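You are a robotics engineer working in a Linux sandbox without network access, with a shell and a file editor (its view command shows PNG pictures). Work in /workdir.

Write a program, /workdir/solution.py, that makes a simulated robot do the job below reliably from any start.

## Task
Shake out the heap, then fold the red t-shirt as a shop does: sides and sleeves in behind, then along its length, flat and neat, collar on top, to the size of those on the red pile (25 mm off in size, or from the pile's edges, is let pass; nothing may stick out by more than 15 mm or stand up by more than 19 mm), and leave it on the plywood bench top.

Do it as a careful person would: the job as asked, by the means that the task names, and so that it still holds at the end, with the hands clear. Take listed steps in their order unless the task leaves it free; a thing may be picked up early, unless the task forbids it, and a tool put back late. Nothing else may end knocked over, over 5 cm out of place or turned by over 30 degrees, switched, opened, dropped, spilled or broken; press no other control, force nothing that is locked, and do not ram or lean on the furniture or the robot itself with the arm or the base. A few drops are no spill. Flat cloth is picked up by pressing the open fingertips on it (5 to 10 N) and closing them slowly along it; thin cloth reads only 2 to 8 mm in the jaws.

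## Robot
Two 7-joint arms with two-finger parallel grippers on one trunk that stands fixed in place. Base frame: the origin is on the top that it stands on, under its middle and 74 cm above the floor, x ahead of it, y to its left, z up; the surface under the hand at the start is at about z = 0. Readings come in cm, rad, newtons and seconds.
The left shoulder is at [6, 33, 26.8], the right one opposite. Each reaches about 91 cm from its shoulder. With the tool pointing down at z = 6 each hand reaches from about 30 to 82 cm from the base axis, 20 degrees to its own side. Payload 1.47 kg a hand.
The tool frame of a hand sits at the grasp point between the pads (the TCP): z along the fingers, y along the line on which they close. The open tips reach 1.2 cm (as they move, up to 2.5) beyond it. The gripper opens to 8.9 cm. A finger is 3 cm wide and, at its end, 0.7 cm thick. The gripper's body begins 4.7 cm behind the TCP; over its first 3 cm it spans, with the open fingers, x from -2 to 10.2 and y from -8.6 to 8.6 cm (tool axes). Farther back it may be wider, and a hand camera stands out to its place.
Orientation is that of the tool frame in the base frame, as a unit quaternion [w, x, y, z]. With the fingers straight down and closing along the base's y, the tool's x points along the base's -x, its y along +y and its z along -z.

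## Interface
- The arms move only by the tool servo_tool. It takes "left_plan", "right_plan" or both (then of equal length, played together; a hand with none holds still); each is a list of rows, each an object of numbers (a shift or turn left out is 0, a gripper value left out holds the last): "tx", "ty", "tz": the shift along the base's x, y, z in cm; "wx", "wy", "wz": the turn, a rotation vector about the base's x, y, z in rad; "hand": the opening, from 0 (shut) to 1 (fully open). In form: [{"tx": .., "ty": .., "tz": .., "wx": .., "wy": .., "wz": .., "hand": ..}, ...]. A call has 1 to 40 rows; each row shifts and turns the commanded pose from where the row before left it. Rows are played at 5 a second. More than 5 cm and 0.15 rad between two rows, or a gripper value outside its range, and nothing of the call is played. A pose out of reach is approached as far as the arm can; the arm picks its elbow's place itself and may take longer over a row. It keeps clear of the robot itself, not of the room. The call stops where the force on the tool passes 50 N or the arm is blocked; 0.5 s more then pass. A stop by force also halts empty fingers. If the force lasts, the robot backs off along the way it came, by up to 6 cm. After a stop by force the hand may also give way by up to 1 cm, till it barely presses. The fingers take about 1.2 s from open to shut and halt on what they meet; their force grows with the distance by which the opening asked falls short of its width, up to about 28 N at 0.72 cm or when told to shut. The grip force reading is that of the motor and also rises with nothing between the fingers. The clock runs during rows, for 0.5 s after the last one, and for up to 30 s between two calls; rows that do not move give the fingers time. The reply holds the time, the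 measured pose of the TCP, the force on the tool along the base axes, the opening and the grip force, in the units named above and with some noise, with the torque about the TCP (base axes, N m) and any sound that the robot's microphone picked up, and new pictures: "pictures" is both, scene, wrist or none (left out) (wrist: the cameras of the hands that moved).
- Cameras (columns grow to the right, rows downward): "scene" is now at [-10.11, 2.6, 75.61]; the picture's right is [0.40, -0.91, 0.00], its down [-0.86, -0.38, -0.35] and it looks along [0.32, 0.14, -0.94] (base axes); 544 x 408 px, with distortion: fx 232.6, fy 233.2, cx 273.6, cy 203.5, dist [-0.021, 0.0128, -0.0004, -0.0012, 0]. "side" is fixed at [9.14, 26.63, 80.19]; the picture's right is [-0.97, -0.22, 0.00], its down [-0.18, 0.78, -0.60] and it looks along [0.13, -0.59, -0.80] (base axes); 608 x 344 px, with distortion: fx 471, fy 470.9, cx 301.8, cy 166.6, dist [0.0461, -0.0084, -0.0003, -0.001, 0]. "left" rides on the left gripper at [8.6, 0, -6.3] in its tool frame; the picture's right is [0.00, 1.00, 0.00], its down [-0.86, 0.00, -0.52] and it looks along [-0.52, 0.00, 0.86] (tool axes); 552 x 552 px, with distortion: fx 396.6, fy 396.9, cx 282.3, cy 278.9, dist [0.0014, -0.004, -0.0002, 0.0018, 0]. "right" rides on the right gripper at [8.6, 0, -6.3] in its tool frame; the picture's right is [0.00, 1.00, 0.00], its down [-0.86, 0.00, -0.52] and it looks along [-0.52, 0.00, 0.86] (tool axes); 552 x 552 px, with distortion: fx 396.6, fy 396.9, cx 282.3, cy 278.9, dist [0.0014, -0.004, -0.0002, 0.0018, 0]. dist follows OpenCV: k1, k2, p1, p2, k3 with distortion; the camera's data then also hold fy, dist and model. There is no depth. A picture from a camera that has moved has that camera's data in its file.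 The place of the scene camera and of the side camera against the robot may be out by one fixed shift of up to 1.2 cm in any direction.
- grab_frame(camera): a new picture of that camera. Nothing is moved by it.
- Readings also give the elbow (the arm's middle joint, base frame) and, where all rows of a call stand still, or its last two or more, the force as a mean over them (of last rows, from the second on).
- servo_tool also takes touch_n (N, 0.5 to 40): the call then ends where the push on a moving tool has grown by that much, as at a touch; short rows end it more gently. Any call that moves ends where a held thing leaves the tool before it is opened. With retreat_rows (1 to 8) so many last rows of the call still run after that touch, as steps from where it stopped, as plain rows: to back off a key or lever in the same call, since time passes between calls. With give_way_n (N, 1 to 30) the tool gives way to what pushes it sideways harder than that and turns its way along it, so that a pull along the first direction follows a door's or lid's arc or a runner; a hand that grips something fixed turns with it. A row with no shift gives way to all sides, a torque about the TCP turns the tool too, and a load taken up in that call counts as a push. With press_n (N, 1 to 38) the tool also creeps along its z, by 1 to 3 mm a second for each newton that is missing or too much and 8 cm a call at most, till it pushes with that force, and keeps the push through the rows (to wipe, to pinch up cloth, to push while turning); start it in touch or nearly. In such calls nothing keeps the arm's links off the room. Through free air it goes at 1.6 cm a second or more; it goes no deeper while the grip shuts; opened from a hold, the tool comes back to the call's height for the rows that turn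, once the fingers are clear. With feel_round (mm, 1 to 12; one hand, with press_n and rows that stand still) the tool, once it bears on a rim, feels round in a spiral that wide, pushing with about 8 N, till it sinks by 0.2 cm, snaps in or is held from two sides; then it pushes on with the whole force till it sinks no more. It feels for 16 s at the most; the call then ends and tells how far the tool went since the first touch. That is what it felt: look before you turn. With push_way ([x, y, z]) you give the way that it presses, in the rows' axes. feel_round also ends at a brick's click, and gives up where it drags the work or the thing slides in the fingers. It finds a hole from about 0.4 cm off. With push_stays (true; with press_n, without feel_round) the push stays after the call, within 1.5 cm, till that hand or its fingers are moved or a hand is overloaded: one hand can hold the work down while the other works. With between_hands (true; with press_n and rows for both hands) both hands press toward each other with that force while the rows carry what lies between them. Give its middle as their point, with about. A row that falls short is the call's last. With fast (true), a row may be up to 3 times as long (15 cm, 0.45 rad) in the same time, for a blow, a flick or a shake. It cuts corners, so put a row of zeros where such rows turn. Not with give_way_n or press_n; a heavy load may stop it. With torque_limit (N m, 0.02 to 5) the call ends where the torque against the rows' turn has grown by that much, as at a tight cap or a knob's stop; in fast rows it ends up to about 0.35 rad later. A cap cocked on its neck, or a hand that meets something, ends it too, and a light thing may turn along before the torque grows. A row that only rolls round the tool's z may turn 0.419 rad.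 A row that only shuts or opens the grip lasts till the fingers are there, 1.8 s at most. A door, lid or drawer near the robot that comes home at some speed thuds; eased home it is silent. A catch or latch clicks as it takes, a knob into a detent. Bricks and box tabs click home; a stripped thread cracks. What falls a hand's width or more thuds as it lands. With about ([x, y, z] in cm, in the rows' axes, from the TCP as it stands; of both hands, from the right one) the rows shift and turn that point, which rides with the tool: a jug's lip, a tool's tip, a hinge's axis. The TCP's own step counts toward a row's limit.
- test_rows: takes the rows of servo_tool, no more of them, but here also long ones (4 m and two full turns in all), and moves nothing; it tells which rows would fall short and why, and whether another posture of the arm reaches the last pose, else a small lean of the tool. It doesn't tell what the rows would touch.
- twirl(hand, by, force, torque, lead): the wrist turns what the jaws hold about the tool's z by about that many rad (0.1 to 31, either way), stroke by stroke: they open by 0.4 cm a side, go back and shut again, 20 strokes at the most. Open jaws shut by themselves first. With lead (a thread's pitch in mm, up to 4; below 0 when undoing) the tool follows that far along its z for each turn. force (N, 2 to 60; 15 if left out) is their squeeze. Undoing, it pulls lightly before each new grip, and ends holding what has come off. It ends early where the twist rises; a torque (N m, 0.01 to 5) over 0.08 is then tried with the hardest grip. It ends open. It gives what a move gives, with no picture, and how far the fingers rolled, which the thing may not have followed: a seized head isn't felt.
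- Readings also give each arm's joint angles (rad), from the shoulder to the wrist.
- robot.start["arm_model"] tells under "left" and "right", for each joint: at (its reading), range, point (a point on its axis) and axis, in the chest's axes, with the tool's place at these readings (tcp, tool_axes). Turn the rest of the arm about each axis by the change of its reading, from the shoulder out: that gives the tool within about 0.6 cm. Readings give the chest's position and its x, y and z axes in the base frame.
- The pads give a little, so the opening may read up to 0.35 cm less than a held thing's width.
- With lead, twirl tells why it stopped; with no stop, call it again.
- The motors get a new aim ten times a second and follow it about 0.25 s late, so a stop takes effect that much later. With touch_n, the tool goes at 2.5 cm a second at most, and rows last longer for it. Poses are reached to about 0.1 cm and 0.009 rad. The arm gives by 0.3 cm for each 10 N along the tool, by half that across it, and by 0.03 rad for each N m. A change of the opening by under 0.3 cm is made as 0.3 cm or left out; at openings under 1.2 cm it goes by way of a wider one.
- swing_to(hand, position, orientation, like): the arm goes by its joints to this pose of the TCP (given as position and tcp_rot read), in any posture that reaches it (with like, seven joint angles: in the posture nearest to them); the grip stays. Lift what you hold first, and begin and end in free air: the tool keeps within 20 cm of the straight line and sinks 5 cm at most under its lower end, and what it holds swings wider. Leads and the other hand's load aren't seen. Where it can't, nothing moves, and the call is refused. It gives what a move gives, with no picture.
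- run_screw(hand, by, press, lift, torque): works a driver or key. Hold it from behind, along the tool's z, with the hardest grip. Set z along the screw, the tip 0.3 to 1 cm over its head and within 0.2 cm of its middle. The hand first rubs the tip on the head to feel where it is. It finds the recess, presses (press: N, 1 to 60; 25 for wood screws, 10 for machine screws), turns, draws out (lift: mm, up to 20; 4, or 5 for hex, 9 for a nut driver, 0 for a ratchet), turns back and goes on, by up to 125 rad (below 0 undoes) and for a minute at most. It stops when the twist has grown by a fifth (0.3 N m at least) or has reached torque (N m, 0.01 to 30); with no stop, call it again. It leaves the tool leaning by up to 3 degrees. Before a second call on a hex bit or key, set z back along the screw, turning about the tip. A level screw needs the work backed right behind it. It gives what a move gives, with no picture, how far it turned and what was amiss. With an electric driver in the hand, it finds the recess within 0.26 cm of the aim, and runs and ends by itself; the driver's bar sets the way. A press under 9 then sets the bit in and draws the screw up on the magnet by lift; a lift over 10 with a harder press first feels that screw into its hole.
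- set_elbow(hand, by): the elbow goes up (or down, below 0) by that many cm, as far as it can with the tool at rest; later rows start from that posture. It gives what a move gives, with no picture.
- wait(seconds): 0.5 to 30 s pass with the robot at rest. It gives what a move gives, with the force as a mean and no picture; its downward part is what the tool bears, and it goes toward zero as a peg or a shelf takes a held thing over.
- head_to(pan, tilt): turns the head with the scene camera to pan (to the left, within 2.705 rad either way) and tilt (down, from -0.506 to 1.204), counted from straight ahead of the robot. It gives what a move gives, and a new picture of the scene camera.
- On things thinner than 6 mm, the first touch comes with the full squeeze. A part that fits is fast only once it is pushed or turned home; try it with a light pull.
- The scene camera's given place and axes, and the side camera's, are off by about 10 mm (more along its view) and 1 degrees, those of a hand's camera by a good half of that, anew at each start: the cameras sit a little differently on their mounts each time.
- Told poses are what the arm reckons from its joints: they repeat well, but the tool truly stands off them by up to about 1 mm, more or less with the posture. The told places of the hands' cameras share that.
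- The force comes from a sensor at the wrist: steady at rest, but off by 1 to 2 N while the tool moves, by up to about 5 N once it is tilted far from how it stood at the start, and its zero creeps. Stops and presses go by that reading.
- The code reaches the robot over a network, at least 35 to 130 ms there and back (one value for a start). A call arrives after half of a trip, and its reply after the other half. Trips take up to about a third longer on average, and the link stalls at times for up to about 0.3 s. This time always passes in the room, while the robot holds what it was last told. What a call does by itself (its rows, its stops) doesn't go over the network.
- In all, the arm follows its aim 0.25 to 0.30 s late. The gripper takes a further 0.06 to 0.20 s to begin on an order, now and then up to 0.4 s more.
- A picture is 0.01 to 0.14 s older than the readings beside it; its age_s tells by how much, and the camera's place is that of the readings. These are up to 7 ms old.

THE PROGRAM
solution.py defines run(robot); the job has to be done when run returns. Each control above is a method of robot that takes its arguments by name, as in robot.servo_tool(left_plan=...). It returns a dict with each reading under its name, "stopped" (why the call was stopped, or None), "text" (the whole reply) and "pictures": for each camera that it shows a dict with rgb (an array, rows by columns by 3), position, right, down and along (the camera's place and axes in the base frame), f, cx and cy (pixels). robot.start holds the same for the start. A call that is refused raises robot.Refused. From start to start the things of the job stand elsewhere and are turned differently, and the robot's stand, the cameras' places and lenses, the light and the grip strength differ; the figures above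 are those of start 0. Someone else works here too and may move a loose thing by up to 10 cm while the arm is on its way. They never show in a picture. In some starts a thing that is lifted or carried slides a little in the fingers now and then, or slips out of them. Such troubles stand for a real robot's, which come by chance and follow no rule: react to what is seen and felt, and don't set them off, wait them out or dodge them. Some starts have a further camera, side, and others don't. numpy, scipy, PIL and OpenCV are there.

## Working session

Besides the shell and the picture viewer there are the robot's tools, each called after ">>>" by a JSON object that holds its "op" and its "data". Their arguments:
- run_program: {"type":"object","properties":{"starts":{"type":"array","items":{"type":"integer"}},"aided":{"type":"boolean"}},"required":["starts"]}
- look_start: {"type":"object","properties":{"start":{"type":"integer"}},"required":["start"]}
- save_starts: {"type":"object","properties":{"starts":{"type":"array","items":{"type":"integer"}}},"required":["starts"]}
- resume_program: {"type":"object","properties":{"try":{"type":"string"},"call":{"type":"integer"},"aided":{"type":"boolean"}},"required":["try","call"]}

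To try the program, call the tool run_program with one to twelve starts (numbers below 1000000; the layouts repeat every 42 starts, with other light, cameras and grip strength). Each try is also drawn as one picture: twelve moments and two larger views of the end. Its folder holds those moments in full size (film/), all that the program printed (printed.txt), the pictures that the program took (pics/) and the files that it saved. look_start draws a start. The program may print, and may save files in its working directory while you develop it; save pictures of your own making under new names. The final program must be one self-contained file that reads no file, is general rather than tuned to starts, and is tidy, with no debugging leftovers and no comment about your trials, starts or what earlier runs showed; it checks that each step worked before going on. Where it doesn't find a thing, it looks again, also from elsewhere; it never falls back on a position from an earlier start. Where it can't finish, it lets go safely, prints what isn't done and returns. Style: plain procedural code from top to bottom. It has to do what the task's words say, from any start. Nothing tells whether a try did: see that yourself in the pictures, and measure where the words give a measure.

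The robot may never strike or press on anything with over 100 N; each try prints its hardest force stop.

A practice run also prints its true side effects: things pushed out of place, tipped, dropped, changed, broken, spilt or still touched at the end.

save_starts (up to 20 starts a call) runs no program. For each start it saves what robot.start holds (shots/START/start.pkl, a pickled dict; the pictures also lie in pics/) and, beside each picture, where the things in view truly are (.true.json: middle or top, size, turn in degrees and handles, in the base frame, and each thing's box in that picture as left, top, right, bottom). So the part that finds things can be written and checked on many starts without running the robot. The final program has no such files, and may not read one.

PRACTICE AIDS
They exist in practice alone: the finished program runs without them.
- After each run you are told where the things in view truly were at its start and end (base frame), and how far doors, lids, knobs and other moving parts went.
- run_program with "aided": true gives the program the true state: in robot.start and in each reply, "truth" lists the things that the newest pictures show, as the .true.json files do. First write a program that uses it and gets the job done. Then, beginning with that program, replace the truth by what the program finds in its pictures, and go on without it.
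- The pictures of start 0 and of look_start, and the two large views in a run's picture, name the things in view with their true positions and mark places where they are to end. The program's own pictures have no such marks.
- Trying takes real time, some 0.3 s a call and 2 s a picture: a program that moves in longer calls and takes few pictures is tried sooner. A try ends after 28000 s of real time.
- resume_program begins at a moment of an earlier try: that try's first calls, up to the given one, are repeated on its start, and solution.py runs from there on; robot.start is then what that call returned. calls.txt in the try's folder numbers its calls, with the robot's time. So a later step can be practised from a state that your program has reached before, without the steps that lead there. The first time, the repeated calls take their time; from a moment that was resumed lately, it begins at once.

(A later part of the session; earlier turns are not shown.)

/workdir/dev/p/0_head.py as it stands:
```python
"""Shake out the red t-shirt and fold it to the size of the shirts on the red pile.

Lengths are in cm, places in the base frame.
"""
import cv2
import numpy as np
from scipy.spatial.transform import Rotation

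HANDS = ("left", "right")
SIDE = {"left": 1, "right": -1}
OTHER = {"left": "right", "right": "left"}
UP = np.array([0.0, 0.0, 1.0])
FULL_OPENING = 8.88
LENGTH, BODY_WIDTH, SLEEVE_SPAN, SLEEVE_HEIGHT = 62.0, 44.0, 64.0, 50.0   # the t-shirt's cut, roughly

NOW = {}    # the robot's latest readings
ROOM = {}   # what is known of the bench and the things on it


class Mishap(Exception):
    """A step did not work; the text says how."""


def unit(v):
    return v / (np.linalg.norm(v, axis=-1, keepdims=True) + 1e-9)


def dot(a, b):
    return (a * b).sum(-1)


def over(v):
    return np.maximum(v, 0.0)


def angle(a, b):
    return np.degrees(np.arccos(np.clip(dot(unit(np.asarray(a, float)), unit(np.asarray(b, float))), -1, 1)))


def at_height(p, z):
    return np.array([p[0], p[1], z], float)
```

```bash
cd /workdir; ls; ls dev dev/p; wc -l dev/p/*.py dev/x_full.py; cat dev/mk.sh dev/mm.sh
```

```text
dev
pics
runs
shots
solution.py
start0
dev:
base.py
col.py
devhead.py
e1.py
e2.py
e3.py
fitnull.py
gaps.py
kin.py
lib0.py
lib1.py
looks.py
mk.sh
mm.sh
mock.py
mock0.py
mont.py
p
patch_full.py
patch_survey.py
replay.py
scenes0.png
scenes16.png
scenes32.png
summ.py
t.png
t1.py
x_full.py
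x_survey.py

dev/p:
0_head.py
1_arms.py
2_eyes.py
3_survey.py
4_cloth.py
   42 dev/p/0_head.py
  269 dev/p/1_arms.py
  123 dev/p/2_eyes.py
  174 dev/p/3_survey.py
  276 dev/p/4_cloth.py
   80 dev/x_full.py
  964 total
#!/bin/bash
# dev/mk.sh tail.py  -> solution.py with the dev logging
cd /workdir; cat dev/p/0_head.py dev/devhead.py dev/p/[1-8]_*.py "$@" > solution.py
#!/bin/bash
cd /workdir; for s in "$@"; do echo "== $s"; timeout 200 python3 dev/mock.py $s /workdir/dev/patch_full.py 2>&1 | tail -3; grep -E '!!|WARN|MISHAP' /tmp/mock/log.txt | sed "s/'//g" | cut -c1-170| head -${N:-14}; grep '^#' /tmp/mock/log.txt | tail -1; done
```

```bash
cd /workdir; cat dev/p/0_head.py dev/p/1_arms.py
```

```text
"""Shake out the red t-shirt and fold it to the size of the shirts on the red pile.

Lengths are in cm, places in the base frame.
"""
import cv2
import numpy as np
from scipy.spatial.transform import Rotation

HANDS = ("left", "right")
SIDE = {"left": 1, "right": -1}
OTHER = {"left": "right", "right": "left"}
UP = np.array([0.0, 0.0, 1.0])
FULL_OPENING = 8.88
LENGTH, BODY_WIDTH, SLEEVE_SPAN, SLEEVE_HEIGHT = 62.0, 44.0, 64.0, 50.0   # the t-shirt's cut, roughly

NOW = {}    # the robot's latest readings
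ROOM = {}   # what is known of the bench and the things on it


class Mishap(Exception):
    """A step did not work; the text says how."""


def unit(v):
    return v / (np.linalg.norm(v, axis=-1, keepdims=True) + 1e-9)


def dot(a, b):
    return (a * b).sum(-1)


def over(v):
    return np.maximum(v, 0.0)


def angle(a, b):
    return np.degrees(np.arccos(np.clip(dot(unit(np.asarray(a, float)), unit(np.asarray(b, float))), -1, 1)))


def at_height(p, z):
    return np.array([p[0], p[1], z], float)


# ---------------------------------------------------------------- choosing poses

def tool_axes(yaw, tilt, roll):
    """The fingers lean by tilt toward the heading yaw; at roll 0 the camera is on that side."""
    angles = np.stack(np.broadcast_arrays(yaw, 180.0 - tilt, roll + 180.0), -1).reshape(-1, 3)
    return Rotation.from_euler("ZYZ", angles, degrees=True).as_matrix()


AXES = np.concatenate([tool_axes(np.arange(0, 360, 10), 0, 0),
                       tool_axes(*np.meshgrid(np.arange(0, 360, 15), np.arange(13, 105, 13), np.arange(0, 360, 30)))])
CAMERA_SIDE, JAW_LINE, FINGERS = AXES[:, :, 0], AXES[:, :, 1], AXES[:, :, 2]
HAND_BALLS = np.array([[0, 0, -24.6], [0, 0, -18], [0, 0, -12], [-6, 0, -11], [10, 0, -8], [0, 4, -6], [0, -4, -6], [0, 0, -0.5]])
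BALL_RADII = np.array([7.0, 7.5, 9.5, 7.5, 6.5, 6.0, 5.5, 5.0, 5.0, 3.0, 3.5, 3.0, 3.0, 1.5])


def shoulder_of(hand):
    return np.array([6.0, 33.0 * SIDE[hand], 26.8])


def arm_balls(hand, elbow, wrist, p, R):
    """The middles of balls that cover an arm, from the shoulder to the fingers."""
    upper = [shoulder_of(hand) + t * (elbow - shoulder_of(hand)) for t in (0.3, 0.65, 1)]
    lower = [elbow + t * (wrist - elbow) for t in (0.35, 0.7, 1)]
    return np.concatenate([np.stack(upper + lower, -2), p[..., None, :] + HAND_BALLS @ np.swapaxes(R, -1, -2)], -2)


def into_walls(balls):
    radii = BALL_RADII[:, None]
    return (over(ROOM["low"] + radii - balls) + over(balls + radii - ROOM["high"])).max((-1, -2))


def into_things(balls):
    return sum(over(BALL_RADII - np.linalg.norm(over(low - balls) + over(balls - high), axis=-1))[..., 3:].max(-1)
               for low, high in ROOM["boxes"].values())


def into_each_other(balls, others):
    squares = dot(balls, balls)[..., None] - 2 * balls @ np.swapaxes(others, -1, -2) + dot(others, others)[..., None, :]
    gaps = np.sqrt(over(squares)) - BALL_RADII[:, None] - BALL_RADII
    return over(2.0 - gaps.min((-1, -2)))


def posture(hand, p, R):
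    """For tool poses, with the elbow up: the arm's balls, the span from shoulder to wrist and the joint angles."""
    upper_arm, forearm = 29.77, 35.12
    along = R[..., 2]
    reach = p - 24.65 * along - shoulder_of(hand)
    fore, offset = unit(p - shoulder_of(hand)) - 0.5 * UP, 0.0
    for _ in range(8):
        offset = unit(offset + 2.0 * unit(fore - dot(fore, along)[..., None] * along))
        wrist = reach - 7.6 * offset
        span = np.linalg.norm(wrist, axis=-1)
        out = unit(wrist * [1, 1, 0])
        s = np.clip(span, 8.0, upper_arm + forearm - 0.04)
        rise = np.arcsin(wrist[..., 2] / span) + np.arccos((upper_arm ** 2 + s * s - forearm ** 2) / (2 * upper_arm * s))
        pitch = rise - np.arccos((s * s - upper_arm ** 2 - forearm ** 2) / (2 * upper_arm * forearm)) - 0.2225
        fore = np.cos(pitch)[..., None] * out + np.sin(pitch)[..., None] * UP
    elbow = upper_arm * (np.cos(rise)[..., None] * out + np.sin(rise)[..., None] * UP)
    hinge, across = np.cross(along, offset), np.cross(out, UP)
    sense = -SIDE[hand]
    joints = np.stack([sense * np.arctan2(out[..., 1], out[..., 0]), 1.3935 - rise, 0 * rise, rise - pitch + 0.1775,
                       sense * np.arctan2(dot(np.cross(across, hinge), fore), dot(across, hinge)),
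                       np.arccos(np.clip(dot(fore, along), -1, 1)),
                       sense * np.arctan2(dot(np.cross(offset, R[..., 0]), along), dot(offset, R[..., 0]))], -1)
    return arm_balls(hand, shoulder_of(hand) + elbow, shoulder_of(hand) + wrist, p, R), span, joints


def strain(hand, p, R):
    """How far tool poses go beyond the arm's easy range or into the room and its things; with their balls and joint angles."""
    balls, span, joints = posture(hand, p, R)
    cost = into_walls(balls) + into_things(balls) + over(span - 62.5) + over(21.0 - span)
    cost += 0.3 * over(-3.0 - balls[..., 2, 0]) + 0.2 * over(24.0 - np.linalg.norm((balls[..., 5, :] - shoulder_of(hand))[..., :2], axis=-1))
    cost += 10 * (over(abs(joints[..., [0, 4, 6]]) - [2.2, 2.0, 2.5]).sum(-1) + over(abs(joints[..., 5] - 1.45) - 0.9))
    return cost, balls, joints


def options_at(hand, point, dislike, offset, count):
    """The best poses that bring the tool's point offset to point. dislike rates each of AXES, in degrees."""
    allowed = dislike < dislike.min() + 90
    R = AXES[allowed]
    p = np.asarray(point, float) - R @ np.asarray(offset, float)
    cost, balls, joints = strain(hand, p, R)
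    cost = dislike[allowed] + 25 * cost + 3 * abs(joints[:, 6])
    best = np.argsort(cost)[:count]
    return {"p": p[best], "R": R[best], "cost": cost[best], "balls": balls[best], "joints": joints[best]}


def easiest_way(hand, stations, others, effort):
    """Which of the options to take at each station, for little strain and little joint travel, clear of the other arm."""
    before, total, links = posture(hand, *pose(hand))[2][None], np.zeros(1), []
    before[0, 6] = NOW[hand + "_joint angles"][6]
    for station, other in zip(stations, others):
        joints = station["joints"]
        costs = total + effort * (dot(joints, joints)[:, None] - 2 * joints @ before.T + dot(before, before))
        links.append(costs.argmin(1))
        before, total = joints, costs.min(1) + station["cost"] + (0 if other is None else 25 * into_each_other(station["balls"], other))
    picks = [total.argmin()]
    for link in links[:0:-1]:
        picks.insert(0, link[picks[0]])
    return picks


def choose_poses(ways, dislikes, offset=(0, 0, 0), effort=3.0):
    """Legs that lead a point of each tool through the points of its way. dislikes holds, by hand, a rating for each point."""
    stations = {hand: [options_at(hand, *at, offset, 300) for at in zip(ways[hand], dislikes[hand])] for hand in ways}
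    count = len(next(iter(ways.values())))
    balls = {hand: [None if hand in ways else posture(hand, *pose(hand))[0]] * count for hand in HANDS}
    legs = [{} for _ in range(count)]
    for hand in (list(ways) * 2)[:2 * len(ways) - 1]:
        for k, pick in enumerate(easiest_way(hand, stations[hand], balls[OTHER[hand]], effort)):
            legs[k][hand], balls[hand][k] = (stations[hand][k]["p"][pick], stations[hand][k]["R"][pick]), stations[hand][k]["balls"][pick]
    return legs


def choose_pose(hand, point, dislike, offset=(0, 0, 0)):
    station = options_at(hand, point, dislike, offset, 100)
    pick = easiest_way(hand, [station], [None], 3.0)[0]
    return station["p"][pick], station["R"][pick]


def off_line(directions, line):
    return 90 - abs(90 - angle(directions, line))


def easy_pose(hand, point):
    """A pose with the fingers as far down as is easy and the camera on the side away from the shoulder."""
    out = unit((np.asarray(point) - shoulder_of(hand)) * [1, 1, 0])
    return choose_pose(hand, point, 0.5 * angle(FINGERS, -UP) + off_line(JAW_LINE, np.cross(out, UP)))


def rest_pose(hand):
    return easy_pose(hand, (43.0, 31.0 * SIDE[hand], 34.0))


# ---------------------------------------------------------------- moving

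DETOURS = np.array([[0, 0, 0], [6, 0, 0], [13, 0, 0], [-7, 0, 0], [0, 0, 10], [4, 10, 0], [4, -10, 0]], float)


def pose(hand):
    w, x, y, z = NOW[hand + "_tcp_rot"]
    return np.array(NOW[hand + "_position"], float), Rotation.from_quat([x, y, z, w]).as_matrix()


def shifted(hand, by):
    p, R = pose(hand)
    return p + by, R


def holds(hand):
    return 0.1 < NOW[hand + "_grip_width"] < 2.5 and NOW[hand + "_grasp_force"] > 8


def turn_about(axis, angles):
    K = np.cross(np.eye(3), axis)
    return np.eye(3) + np.sin(angles)[..., None, None] * K + (1 - np.cos(angles))[..., None, None] * (K @ K)


def chain(hand, joints):
    """For rows of joint angles: the tool's pose, and a point on each joint's axis and that axis."""
    model = ROOM["arms"][hand]
    R, t = np.eye(3), np.zeros((len(joints), 3)) + NOW["chest position"]
    points, axes = [], []
    for point, axis, change in zip(np.array(model["point"]), unit(np.array(model["axis"])), (joints - model["at"]).T):
        points.append(t + R @ point)
        R = R @ turn_about(axis, change)
        axes.append(R @ axis)
        t = points[-1] - R @ point
    return t + R @ np.array(model["tcp"]), R @ np.transpose(model["tool_axes"]), np.stack(points, 1), np.stack(axes, 1)


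def rehearse(hand, joints, p, R):
    """Follow paths as the arm's servo does. Gives, along each, the joint angles, the balls and the shortfall."""
    joints = np.tile(joints, (len(p), 1))
    low, high = np.transpose(ROOM["arms"][hand]["range"])
    trace = []
    for k in range(p.shape[1]):
        for _ in range(2):
            tcp, axes_now, points, axes = chain(hand, joints)
            error = np.c_[p[:, k] - tcp, 15 * np.cross(axes_now, R[:, k], axis=1).sum(-1)]
            J = np.concatenate([np.cross(axes, tcp[:, None] - points), 30 * axes], -1)
            step = J @ np.linalg.solve(J.swapaxes(1, 2) @ J + np.eye(6), error[..., None])
            joints = np.clip(joints + np.clip(step[..., 0], -0.4, 0.4), low + 0.1, high - 0.03)
        trace.append((joints, arm_balls(hand, points[:, 3], points[:, 5], p[:, k], R[:, k]), np.linalg.norm(error, axis=1)))
    return [np.stack(item, 1) for item in zip(*trace)]


def route(start, goal, detour, long_way, n):
    """n + 1 poses from start to goal, bent aside by detour, the tool rolling the short or the long way round."""
    t = np.linspace(0, 1, n + 1)
    p = start[0] + np.outer(t, goal[0] - start[0]) + np.outer(4 * t * (1 - t), detour)
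    fingers = start[1][:, 2], goal[1][:, 2]
    leaning = turn_about(unit(np.cross(*fingers)), t * np.radians(angle(*fingers))) @ start[1]
    rest = leaning[-1].T @ goal[1]
    roll = np.arctan2(rest[1, 0], rest[0, 0])
    return p, leaning @ turn_about(UP, t * (roll - long_way * np.copysign(2 * np.pi, roll)))


def row_count(way, step):
    p, R = way
    turn = np.sqrt(((R[1:] - R[:-1]) ** 2).sum((1, 2)) / 2).max() * (len(p) - 1)
    return int(np.ceil(max(np.linalg.norm(np.diff(p, axis=0), axis=1).max() * (len(p) - 1) / step, turn / 0.33, 0.01) - 1e-6))


def plan_leg(at, joints, leg):
    """The rows of one leg for both hands. at and joints, the state before it, are brought up to date."""
    goal = {hand: leg.get(hand, at[hand]) for hand in HANDS}
    ways, traces, costs = {}, {}, {}
    for hand in HANDS:
        free = hand in leg and "step" not in leg
        rolls = (0, 1) if dot(at[hand][1][:, 0], goal[hand][1][:, 0]) < 0.5 else (0,)
        ways[hand] = [(detour, long_way) for detour in DETOURS[:None if free else 1] for long_way in rolls]
    n = 1 + max(row_count(route(at[hand], goal[hand], *ways[hand][-1], 12), 7.0) for hand in HANDS)
    for hand in HANDS:
        p, R = map(np.array, zip(*[route(at[hand], goal[hand], *way, n) for way in ways[hand]]))
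        traces[hand] = _, balls, short = rehearse(hand, joints[hand], p[:, 1:], R[:, 1:])
        trouble = 3 * into_walls(balls) + into_things(balls) + over(short - 1.0) + 0.3 * over(-6.0 - balls[..., 2, 0])
        costs[hand] = trouble.sum(1) + [0.06 * np.linalg.norm(detour) + long_way for detour, long_way in ways[hand]]
    clash = into_each_other(traces["left"][1][:, None], traces["right"][1][None]).sum(-1)
    total = costs["left"][:, None] + costs["right"] + clash
    best = dict(zip(HANDS, np.unravel_index(total.argmin(), total.shape)))
    n = max([leg.get("rows", 1)] + [row_count(route(at[hand], goal[hand], *ways[hand][best[hand]], 12), leg.get("step", 9.0)) for hand in HANDS])
    rows = {}
    for hand in HANDS:
        depth = into_walls(traces[hand][1][best[hand]])
        log_plan(hand, depth, traces[hand][2][best[hand]], traces[hand][1][best[hand]], clash[best['left'], best['right']], ways[hand][best[hand]])  # DEV
        if depth.max() > max(2.0, depth[0] + 0.3):
            raise Mishap(f"the {hand} arm has no room")
        p, R = route(at[hand], goal[hand], *ways[hand][best[hand]], n)
        steps = np.c_[np.diff(p, axis=0), Rotation.from_matrix(R[1:] @ R[:-1].swapaxes(1, 2)).as_rotvec()]
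        rows[hand] = [dict(zip(("tx", "ty", "tz", "wx", "wy", "wz"), step)) for step in steps.tolist()]
        if hand in leg.get("open", {}):
            rows[hand][0]["hand"] = float(leg["open"][hand] / FULL_OPENING)
        at[hand], joints[hand] = goal[hand], traces[hand][0][best[hand], -1]
    return rows


def move(robot, *legs, pictures="none", **options):
    """Play legs one after the other and return the new pictures.

    A leg holds a pose under each moving hand's name. It may hold "open" (the opening, by hand), "rows" (their least
    number) and "step" (cm a row; such a leg is kept straight).
    """
    at = {hand: pose(hand) for hand in HANDS}
    joints = {hand: np.array(NOW[hand + "_joint angles"]) for hand in HANDS}
    plans = {hand: [] for hand in HANDS if any(hand in leg or hand in leg.get("open", {}) for leg in legs)}
    for leg in legs:
        rows = plan_leg(at, joints, leg)
        for hand in plans:
            plans[hand] += rows[hand]
    count = max(map(len, plans.values()))
    for first in range(0, count, 40):
        part = {hand + "_plan": rows[first:first + 40] for hand, rows in plans.items()}
        fast = any(np.linalg.norm([row["tx"], row["ty"], row["tz"]]) > 4.99
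                   or np.linalg.norm([row["wx"], row["wy"], row["wz"]]) > 0.149 for rows in part.values() for row in rows)
        NOW.update(robot.servo_tool(**part, **options, fast=fast, pictures=pictures if first + 40 >= count else "none"))
        if NOW["stopped"] and not ("touch_n" in options and "as much as was asked" in NOW["stopped"]):
            raise Mishap("a move " + NOW["stopped"].split(";")[0])
    return {name: dict(picture, name=name, readings=dict(NOW, pictures=None)) for name, picture in NOW["pictures"].items()}


def unwind(robot, hands=HANDS):
    """Swing arms to their places of rest, into the posture with the elbow up and the wrist unwound."""
    for hand in sorted(hands, key=lambda hand: SIDE[hand] * pose(hand)[0][1]):
        p, R = rest_pose(hand)
        x, y, z, w = Rotation.from_matrix(R).as_quat().tolist()
        NOW.update(robot.swing_to(hand=hand, position=p.tolist(), orientation=[w, x, y, z], like=posture(hand, p, R)[2].tolist()))
```

```bash
cd /workdir; cat dev/p/4_cloth.py dev/x_full.py
```

```text
# ---------------------------------------------------------------- handling cloth

TIPS = np.array([0.0, 0.0, 2.4])   # where the fingers end, in the tool frame
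AHEAD, LEFT = np.eye(3)[:2]


def tips(hand):
    p, R = pose(hand)
    return p + R @ TIPS


def holding(fingers, weight=0.3):
    """A rating of AXES for a hand that holds cloth: the fingers about along the given way, the camera not beneath them."""
    return weight * angle(FINGERS, fingers) + 40 * over(-CAMERA_SIDE[:, 2])


def lead(keys, step):
    """Legs of one row each that lead the fingertips through keys. A key holds a point by hand, and may hold a rating of AXES."""
    hands = [hand for hand in HANDS if hand in keys[0]]
    ways, dislikes = {hand: [tips(hand)] for hand in hands}, {hand: [] for hand in hands}
    for key in keys:
        count = int(max(np.linalg.norm(key[hand] - ways[hand][-1]) for hand in hands) / key.get("step", step)) + 1
        for hand in hands:
            ways[hand] += list(np.linspace(ways[hand][-1], key[hand], count + 1)[1:])
            dislikes[hand] += [key.get("rating", holding(-UP))] * count
    return [dict(leg, step=14.0) for leg in choose_poses({hand: ways[hand][1:] for hand in hands}, dislikes, TIPS, 120.0)]


def let_go(*hands):
    """Legs that open hands a little."""
    return [{"open": dict.fromkeys(hands, 3.5), "rows": 3}]


def look_down(robot, middle, hands=HANDS, first=()):
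    """Pictures from above of the bench round y = middle. The legs first are played beforehand."""
    eyes, dislikes = {}, {}
    for hand in hands:
        y = middle + (15.0 * SIDE[hand] if len(hands) == 2 else 0.0)
        eyes[hand] = [np.array([45.0, y + 3.0 * SIDE[hand], 56.0])]
        gaze = np.array([0.5 * ROOM["side_fold"] + 10.0, y, 0.0]) - eyes[hand][0]
        dislikes[hand] = [2 * angle(GAZE, gaze) + 0.6 * off_line(JAW_LINE, AHEAD if len(hands) == 2 else LEFT)]
    pictures = move(robot, *first, *choose_poses(eyes, dislikes, LENS), pictures="wrist")
    return [pictures[hand] for hand in hands]


def shirt_in(pictures):
    """The points of the bench that the shirt covers."""
    points = grid(np.arange(5.0, ROOM["far"] + 8, 0.25), np.arange(*ROOM["ends"], 0.25), 0.7)
    low, high = ROOM["boxes"]["pile"]
    on_pile = ((points > low - 1.5) & (points < high + 1.5)).all(-1)
    parts = blobs(cleaned((merged(pictures, red, points) > 0.45) & ~on_pile, 5), 2000)
    if not parts:
        raise Mishap("the shirt was not seen")
    return points[parts[0]]


def corner_of(points, way):
    """The corner of a patch that lies farthest along way, and the direction from it into the patch."""
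    reach = points @ unit(np.asarray(way, float))
    tip = points[reach.argmax()]
    tip = points[(reach > reach.max() - 0.3) & (np.linalg.norm(points - tip, axis=1) < 2.0)].mean(0)
    return at_height(tip, 0.0), unit(points[np.linalg.norm(points - tip, axis=1) < 6.0].mean(0) - tip)


def pinch(robot, grips, opening=5.0, then=()):
    """Pick up cloth from the bench. grips gives, by hand, the place and the line along which the jaws close.

    then holds keys, as for lead, that the hands are to go through afterward.
    """
    upright = 0.6 * angle(FINGERS, -UP) + 2000 * abs(JAW_LINE[:, 2]) + 200 * over(-0.3 - CAMERA_SIDE[:, 2])
    ways = {hand: [at_height(point, 0.9)] + [key[hand] for key in then] for hand, (point, _) in grips.items()}
    dislikes = {hand: [upright + 1.5 * off_line(JAW_LINE, line)] + [holding(-UP)] * len(then) for hand, (_, line) in grips.items()}
    poses = {hand: (p + 1.5 * abs(R[2, 0]) * UP, R) for hand, (p, R) in choose_poses(ways, dislikes, TIPS)[0].items()}
    move(robot, dict({hand: (p + 9 * UP, R) for hand, (p, R) in poses.items()}, open=dict.fromkeys(grips, opening)),
         dict({hand: (p + 2 * UP, R) for hand, (p, R) in poses.items()}, step=4.0), dict(poses, step=2.0), pictures=DEV.get('pics', 'none'))
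    closing = [{"open": dict.fromkeys(grips, width)} for width in np.linspace(opening, 0.0, 6)]
    move(robot, {}, *closing, {}, press_n=7.0, push_way=[0, 0, -1], pictures=DEV.get('pics', 'none'))
    if not all(map(holds, grips)):
        raise Mishap("the fingers did not catch the cloth")


# ---------------------------------------------------------------- shaking out

def pick_up(robot, shirt):
    """Take the part of the heap that sticks out farthest, of those that a hand gets at easily."""
    middle = shirt.mean(0)
    choices = []
    for turn in np.radians(np.arange(0, 360, 20)):
        tip, inward = corner_of(shirt, [np.cos(turn), np.sin(turn), 0])
        bulk = (np.linalg.norm(shirt - tip, axis=1) < 7.0).mean() * len(shirt) / 16
        for hand in HANDS:
            point = tip + 2.5 * inward
            cost = strain(hand, *easy_pose(hand, at_height(point, 3.0)))[0] + 0.2 * over(25 - point[0])
            choices.append((bulk + 10 * cost + 0.2 * np.linalg.norm(point - shoulder_of(hand)), hand, point, inward))
    _, hand, point, inward = min(choices, key=lambda choice: choice[0])
    move(robot, {OTHER[hand]: rest_pose(OTHER[hand])})
    pinch(robot, {hand: (point, np.cross(UP, inward))})


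def lowest_ray(picture, near):
    """The ray of a picture to the lowest end of the cloth that hangs above near."""
    count, labels = cv2.connectedComponents(red(picture))
    line = np.clip(project(picture, near + np.outer(np.arange(2.0, 30.0), UP)), 0, np.array(labels.shape[::-1]) - 1).astype(int)
    nearby = cv2.polylines(np.zeros(labels.shape, np.uint8), [line.astype(np.int32)], False, 1, 25) > 0
    votes = np.bincount(labels[nearby], minlength=count + 1)[1:]
    if votes.max() < 30:
        raise Mishap("the hanging shirt was not seen")
    rows, columns = np.nonzero(labels == 1 + votes.argmax())
    ray = rays(picture, np.c_[columns, rows])
    toward = unit((near - picture["position"]) * [1, 1, 0])
    points = picture["position"] + ray * (dot(near - picture["position"], toward) / np.maximum(ray @ toward, 0.05))[:, None]
    points = points[(np.linalg.norm((points - near)[:, :2], axis=1) < 16) & (points[:, 2] > 8)]
    tip = points[points[:, 2].argmin()]
    end = points[(points[:, 2] < tip[2] + 2.5) & (np.linalg.norm(points - tip, axis=1) < 5)]
    return np.array(picture["position"], float), unit(at_height(end.mean(0), tip[2]) - picture["position"])


def meeting(lines, weights):
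    """The point nearest to some lines, each a point and a direction."""
    across = [weight * (np.eye(3) - np.outer(way, way)) for (_, way), weight in zip(lines, weights)]
    return np.linalg.solve(sum(across), sum(part @ point for part, (point, _) in zip(across, lines)))


def catch_lowest(robot, holder):
    """Let the shirt hang from one hand and take its lowest end with the other."""
    hand = OTHER[holder]
    top = np.array([36.0, 0.4 * ROOM["middle"] + 5.0 * SIDE[holder], 91.0])
    wait = np.array([46.0, top[1] + 32.0 * SIDE[hand], 36.0])
    keys = [{holder: at_height(top, max(50.0, tips(holder)[2])), hand: wait}, {holder: top, hand: wait}]
    scene = move(robot, {"open": {hand: FULL_OPENING}}, *lead(keys, 8.0), {"rows": 2}, pictures="scene")["scene"]
    lines = [(top, UP), lowest_ray(scene, at_height(top, 35.0))]
    tip = meeting(lines, [1, 1])
    log('  tip by scene', tip)  # DEV
    way = unit(np.array([0.25, SIDE[holder], 0.0]))
    dislike = angle(FINGERS, way - 0.55 * UP) + 300 * abs(JAW_LINE[:, 2]) + 100 * over(CAMERA_SIDE[:, 2])
    R = choose_pose(hand, tip - 10 * way, dislike)[1]
    way = unit(R[:, 2] * [1, 1, 0])
    for turn, back in ((0.6 * SIDE[holder], 16.0), (0.0, 10.0)):
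        turned = turn_about(UP, np.array(turn))
        picture = move(robot, {hand: (tip - back * turned @ way + 1.5 * UP, turned @ R)}, {}, pictures="wrist")[hand]
        lines.append(lowest_ray(picture, tip))
        tip = meeting(lines, [0.02, 0.02, 1, 1])
        log('  tip', tip, [round(float(np.linalg.norm(np.cross(tip - a, b))), 1) for a, b in lines])  # DEV
    grip = tip + 1.7 * UP - 0.3 * way
    move(robot, {hand: (grip - 6 * way, R), "step": 4.9}, {hand: (grip, R), "step": 4.0, "open": {hand: 7.0}},
         {"open": {hand: 0.0}}, pictures=DEV.get('pics', 'none'))
    if not holds(hand):
        raise Mishap("the lowest end was missed")
    return hand


def level(span, x, z):
    """A key with both hands level, span apart."""
    y = np.clip(0.0, ROOM["free"][0] + span / 2, ROOM["free"][1] - span / 2)
    return {hand: np.array([x, y + SIDE[hand] * span / 2, z]) for hand in HANDS}


def raise_level(robot, span, z):
    """Bring both hands, which hold the shirt, level with each other, with room to draw it taut."""
    move(robot, *lead([level(span, 45.0, z), dict(level(span + 10, 45.0, z), step=99.0)], 8.0)[:-1])


def shake(robot):
    """Draw the held edge taut, shake the shirt, and return the edge's length."""
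    move(robot, dict({hand: shifted(hand, 7.5 * SIDE[hand] * LEFT) for hand in HANDS}, step=0.5), touch_n=3.0, pictures=DEV.get('pics', 'none'))
    length = np.linalg.norm(tips("left") - tips("right"))
    slack = [dict({hand: shifted(hand, -by * SIDE[hand] * LEFT + dz * UP) for hand in HANDS}, step=14.0) for by, dz in ((4, -10), (1, 0))]
    move(robot, *slack * 2, {}, pictures="scene")
    log('  length', length)  # DEV
    return length - 2.0


def lay_across(robot, span, depth):
    """Lay the shirt, which hangs by depth, on the bench with its lowest part toward the robot."""
    keys = [level(span, 26.0, depth + 3), level(span, 33.0, depth - 7), level(span, min(64.0, ROOM["high"][0] - 7.0), depth - 34)]
    move(robot, *lead(keys, 7.0), pictures=DEV.get('pics', 'none'))
    return (keys[0]["left"][1] + keys[0]["right"][1]) / 2


def take_near_corner(robot, hand, y, way):
    """Let go with one hand and take with it the corner of the lying shirt that is farthest along way."""
    first = let_go(hand) + [{hand: shifted(hand, 10 * UP - 4 * AHEAD), "step": 6.0}]
    shirt = shirt_in(look_down(robot, y, [hand], first))
    tip, inward = corner_of(shirt, way)
    log('  corner', tip, inward)  # DEV
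    pinch(robot, {hand: (tip + 2.8 * inward, np.cross(UP, inward))}, 4.5)


# ---------------------------------------------------------------- folding

def lay_and_fold(robot, span):
    """Lay the shirt, held by a hem corner and the sleeve of that side, away from the robot, and fold that side in."""
    hem, collar, way, fold = ROOM["hem_hand"], ROOM["collar_hand"], ROOM["way"], ROOM["side_fold"]
    flaps = {hem: (BODY_WIDTH - ROOM["size"][1]) / 2 - 1.0, collar: (SLEEVE_SPAN - ROOM["size"][1]) / 2 - 2.0}
    y = {hem: ROOM["middle"] - way * (LENGTH / 2 - 1.5)}
    y[collar] = y[hem] + way * np.sqrt(span ** 2 - (flaps[collar] - flaps[hem]) ** 2)
    forward = holding(0.8 * AHEAD - UP, 0.6)

    def key(x_hem, z_hem, x_collar, z_collar, shift=0.0, **more):
        return {hem: np.array([x_hem, y[hem] + way * shift, z_hem]), collar: np.array([x_collar, y[collar] + way * shift, z_collar]), **more}

    unfolded = {hand: fold + flaps[hand] for hand in HANDS}
    stop = min(fold + 5.0, ROOM["high"][0] - 3.0)
    keys = [key(25, 65, 24, 65, 4), key(28, 58, 29, 58, 4), key(unfolded[hem] - 44, 39, unfolded[collar] - 46, 39, 3),
            key(unfolded[hem] - 17, 20, unfolded[collar] - 19, 23), key(stop, 5.0, stop, 17.0, rating=forward)]
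    for t, h in ((0, 0.75), (0.5, 0.55), (0.85, 0.25), (1, 0)):
        keys.append(key(fold - t * flaps[hem], 2.0 + h * flaps[hem], fold - t * flaps[collar], 2.0 + h * flaps[collar], rating=forward, step=4.5))
    move(robot, *lead(keys, 6.5), pictures=DEV.get('pics', 'none'))


def release():
    """Legs that open both hands and draw them away from the cloth."""
    return let_go(*HANDS) + [dict({hand: shifted(hand, 7 * UP - 4 * pose(hand)[1][:, 2]) for hand in HANDS}, step=4.0)]


def far_edge(shirt):
    """A point on the lying shirt's far edge, the way along it toward the collar, and the way across, toward the robot."""
    rows = np.unique(shirt[:, 1])
    rows = rows[(rows > rows.min() + 7) & (rows < rows.max() - 9)][::4]
    slope, offset = np.polyfit(rows, [shirt[shirt[:, 1] == y, 0].max() for y in rows], 1)
    along = unit(np.array([slope, 1.0, 0.0]))
    return np.array([offset, 0.0, 0.0]), ROOM["way"] * along, np.cross(UP, along)


def take_near_side(robot, shirt):
    """Pinch the hem corner and the sleeve that lie toward the robot."""
    origin, along, across = far_edge(shirt)
    grips = {}
    for hand, way in ((ROOM["hem_hand"], across - along), (ROOM["collar_hand"], across + 0.25 * along)):
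        tip, inward = corner_of(shirt, way)
        log('  near corner', hand, tip, inward, 'across', dot(tip - origin, across), 'along', dot(tip - origin, along))  # DEV
        if DEV['var']['jaws'] == 0: grips[hand] = tip + 2.8 * inward, np.cross(UP, inward)  # DEV
        elif DEV['var']['jaws'] == 1: grips[hand] = tip + 1.8 * inward, inward  # DEV
        else: grips[hand] = tip + 2.4 * inward + 0.3 * across, across  # DEV
    pinch(robot, grips, 4.5)


def fold_near_side(robot, shirt):
    origin, along, across = far_edge(shirt)
    take_near_side(robot, shirt)
    ways = {}
    for hand in HANDS:
        flap = dot(tips(hand) - origin, across) - ROOM["size"][1]
        ways[hand] = [at_height(tips(hand) - t * flap * across, 2.0 + h * flap) for t, h in ((0.2, 0.35), (0.6, 0.6), (1, 0.7), (1.5, 0.55), (1.85, 0.25), (2, 0))]
        log('  flap', hand, flap)  # DEV
    keys = [{"left": left, "right": right, "rating": holding(DEV['var']['lean'] * across - UP, 0.6)} for left, right in zip(ways["left"], ways["right"])]
    move(robot, *lead(keys, 4.9), pictures=DEV.get('pics', 'none'))


def fold_length(robot, shirt):
    """Take the strip by its shoulders, draw it into place and turn its upper part over onto the lower."""
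    strip = rectangle(shirt)
    along = strip["axis"] * np.sign(strip["axis"][1] * ROOM["way"])
    across = np.cross(UP, along * ROOM["way"])
    top = (shirt @ along).max()
    grips = {}
    for hand, side in ((ROOM["collar_hand"], 1), (ROOM["hem_hand"], -1)):
        lane = shirt[abs((shirt - strip["middle"]) @ across - side * (strip["width"] / 2 - DEV['var']['inset'])) < 0.7]
        grips[hand] = lane[(lane @ along).argmax()] - 2.5 * along, along
    pinch(robot, grips, 6.5)
    arm = ROOM["size"][0] - (top - np.mean([tips(hand) @ along for hand in HANDS]))
    middle = np.array([min(strip["middle"][0], ROOM["far"] - 3.0 - strip["width"] / 2), ROOM["last_fold"], 0.0])
    apart = np.linalg.norm(tips("left") - tips("right"))
    places = {ROOM["collar_hand"]: middle - apart / 2 * AHEAD, ROOM["hem_hand"]: middle + apart / 2 * AHEAD}
    along = ROOM["way"] * LEFT
    log('  strip', strip['length'], strip['width'], 'arm', arm, 'apart', apart)  # DEV
    over_pile = ROOM["way"] * ROOM["last_fold"] + arm > (ROOM["way"] * ROOM["free"]).max()
    high = 19.0 if over_pile else 6.0
    drawn = {hand: places[hand] + along * np.sqrt(arm ** 2 - 0.6 * high ** 2) + high * UP for hand in HANDS}
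    peak = max(DEV['var']['peak'], high - 4)
    keys = [{hand: at_height(tips(hand), high - 2) for hand in HANDS}, drawn, drawn]
    for t, h in ((0.5, 1), (-0.3, 1), (-0.7, 0.7), (-0.92, 0.3), (-1, 0)):
        keys.append(dict({hand: places[hand] + t * arm * along + (2.0 + h * peak) * UP for hand in HANDS}, rating=holding(0.5 * along - UP)))
    move(robot, *lead(keys, 5.0), pictures=DEV.get('pics', 'none'))


def nearest_corner(hand):
    c = np.array(truth()['own_corners']); d = np.linalg.norm(c - tips(hand), axis=1)
    log('  grip', hand, 'corner', d.argmin(), d)
    return d.argmin(), d.min()

def run(robot):
    robot = Logged(robot)
    NOW.update(robot.start)
    rng = np.random.default_rng(int(robot.start['pictures']['scene']['rgb'].sum()))
    DEV['var'] = dict(jaws=int(rng.integers(3)), lean=float(rng.choice([0, 0.6])), inset=float(rng.choice([2.5, 5.0])), peak=float(rng.choice([6, 12, 20])))
    log(DEV['var'])
    ROOM.update(arms=robot.start["arm_model"], rounds=0, low=np.array([-20., -60, -0.5]), high=np.array([66., 51, 200]), boxes={'pole': (np.array([-12., -4, 0]), np.array([6., 4, 80]))})
    unwind(robot)
    survey(robot)
    plan_work()
    basket, pile = ROOM['basket'], ROOM['pile']
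    parked = carry_basket(robot, basket['middle'], basket['axis'], at_height(pile['middle'], pile['top'] + 1.0))
    set_box('basket', basket['corners'] + (parked - basket['middle'])[:2], parked[2] + basket['top'])
    find_basket(robot, parked)
    NOW.update(robot.head_to(pan=np.radians(0.4 * ROOM['middle']), tilt=0.8))
    del ROOM['boxes']['heap']
    DEV['pics'] = 'both'
    hem, collar = ROOM['hem_hand'], ROOM['collar_hand']
    hold, newest, span, t0 = 'any', None, 0, NOW['clock']
    while NOW['clock'] < t0 + 150:
        held = [hand for hand in HANDS if holds(hand)]
        log('STATE', NOW['clock'], held, hold)
        try:
            if not held:
                first = release() if min(tips(hand)[2] for hand in HANDS) < 12 else []
                pick_up(robot, shirt_in(look_down(robot, 0.5 * ROOM['middle'], HANDS, first)))
            elif len(held) == 1:
                hold = 'any'
                newest = catch_lowest(robot, held[0])
                span = np.linalg.norm(tips('left') - tips('right'))
                log('  span', span)
                hold = 'ends' if span > 60 else 'any'
            elif hold == 'any':
                raise_level(robot, min(span - 4, 46), 66)
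                move(robot, *let_go(OTHER[newest]), pictures='scene')
                nearest_corner(newest)
            elif hold == 'ends':
                hold = 'any'
                raise_level(robot, span - 5, 58)
                span = shake(robot)
                k, d = nearest_corner(hem), nearest_corner(collar)
                if span < 62: continue
                in_hem_hand = k[0] < 2
                y = lay_across(robot, span, 44)
                newest = collar
                take_near_corner(robot, collar, y, [-1, 0.45 * (SIDE[hem] if in_hem_hand else SIDE[collar]), 0])
                hold, span = 'side' if in_hem_hand else 'sleeves', 46
            elif hold == 'sleeves':
                hold = 'any'
                raise_level(robot, 44, 60)
                span = shake(robot)
                nearest_corner(hem), nearest_corner(collar)
                y = lay_across(robot, span, 49)
                newest = hem
                take_near_corner(robot, hem, y, [-1, 0.9 * SIDE[collar], 0])
                hold, span = 'side', 46
            elif hold == 'side':
                hold = 'any'
                raise_level(robot, 41, 70)
                span = shake(robot)
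                k, d = nearest_corner(hem), nearest_corner(collar)
                if not 42 < span < 55: continue
                lay_and_fold(robot, span)
                shirt = shirt_in(look_down(robot, ROOM['middle'], HANDS, release()))
                fold_near_side(robot, shirt)
                shirt = shirt_in(look_down(robot, ROOM['middle'], HANDS, release()))
                fold_length(robot, shirt)
                look_down(robot, ROOM['last_fold'] - ROOM['way'] * 18, HANDS, release())
                robot.grab_frame(camera='scene')
                return
        except Mishap as mishap:
            log('MISHAP', mishap)
            move(robot, dict({hand: shifted(hand, max(0, 8 - tips(hand)[2]) * UP) for hand in HANDS}, step=4.0), pictures='scene')
```

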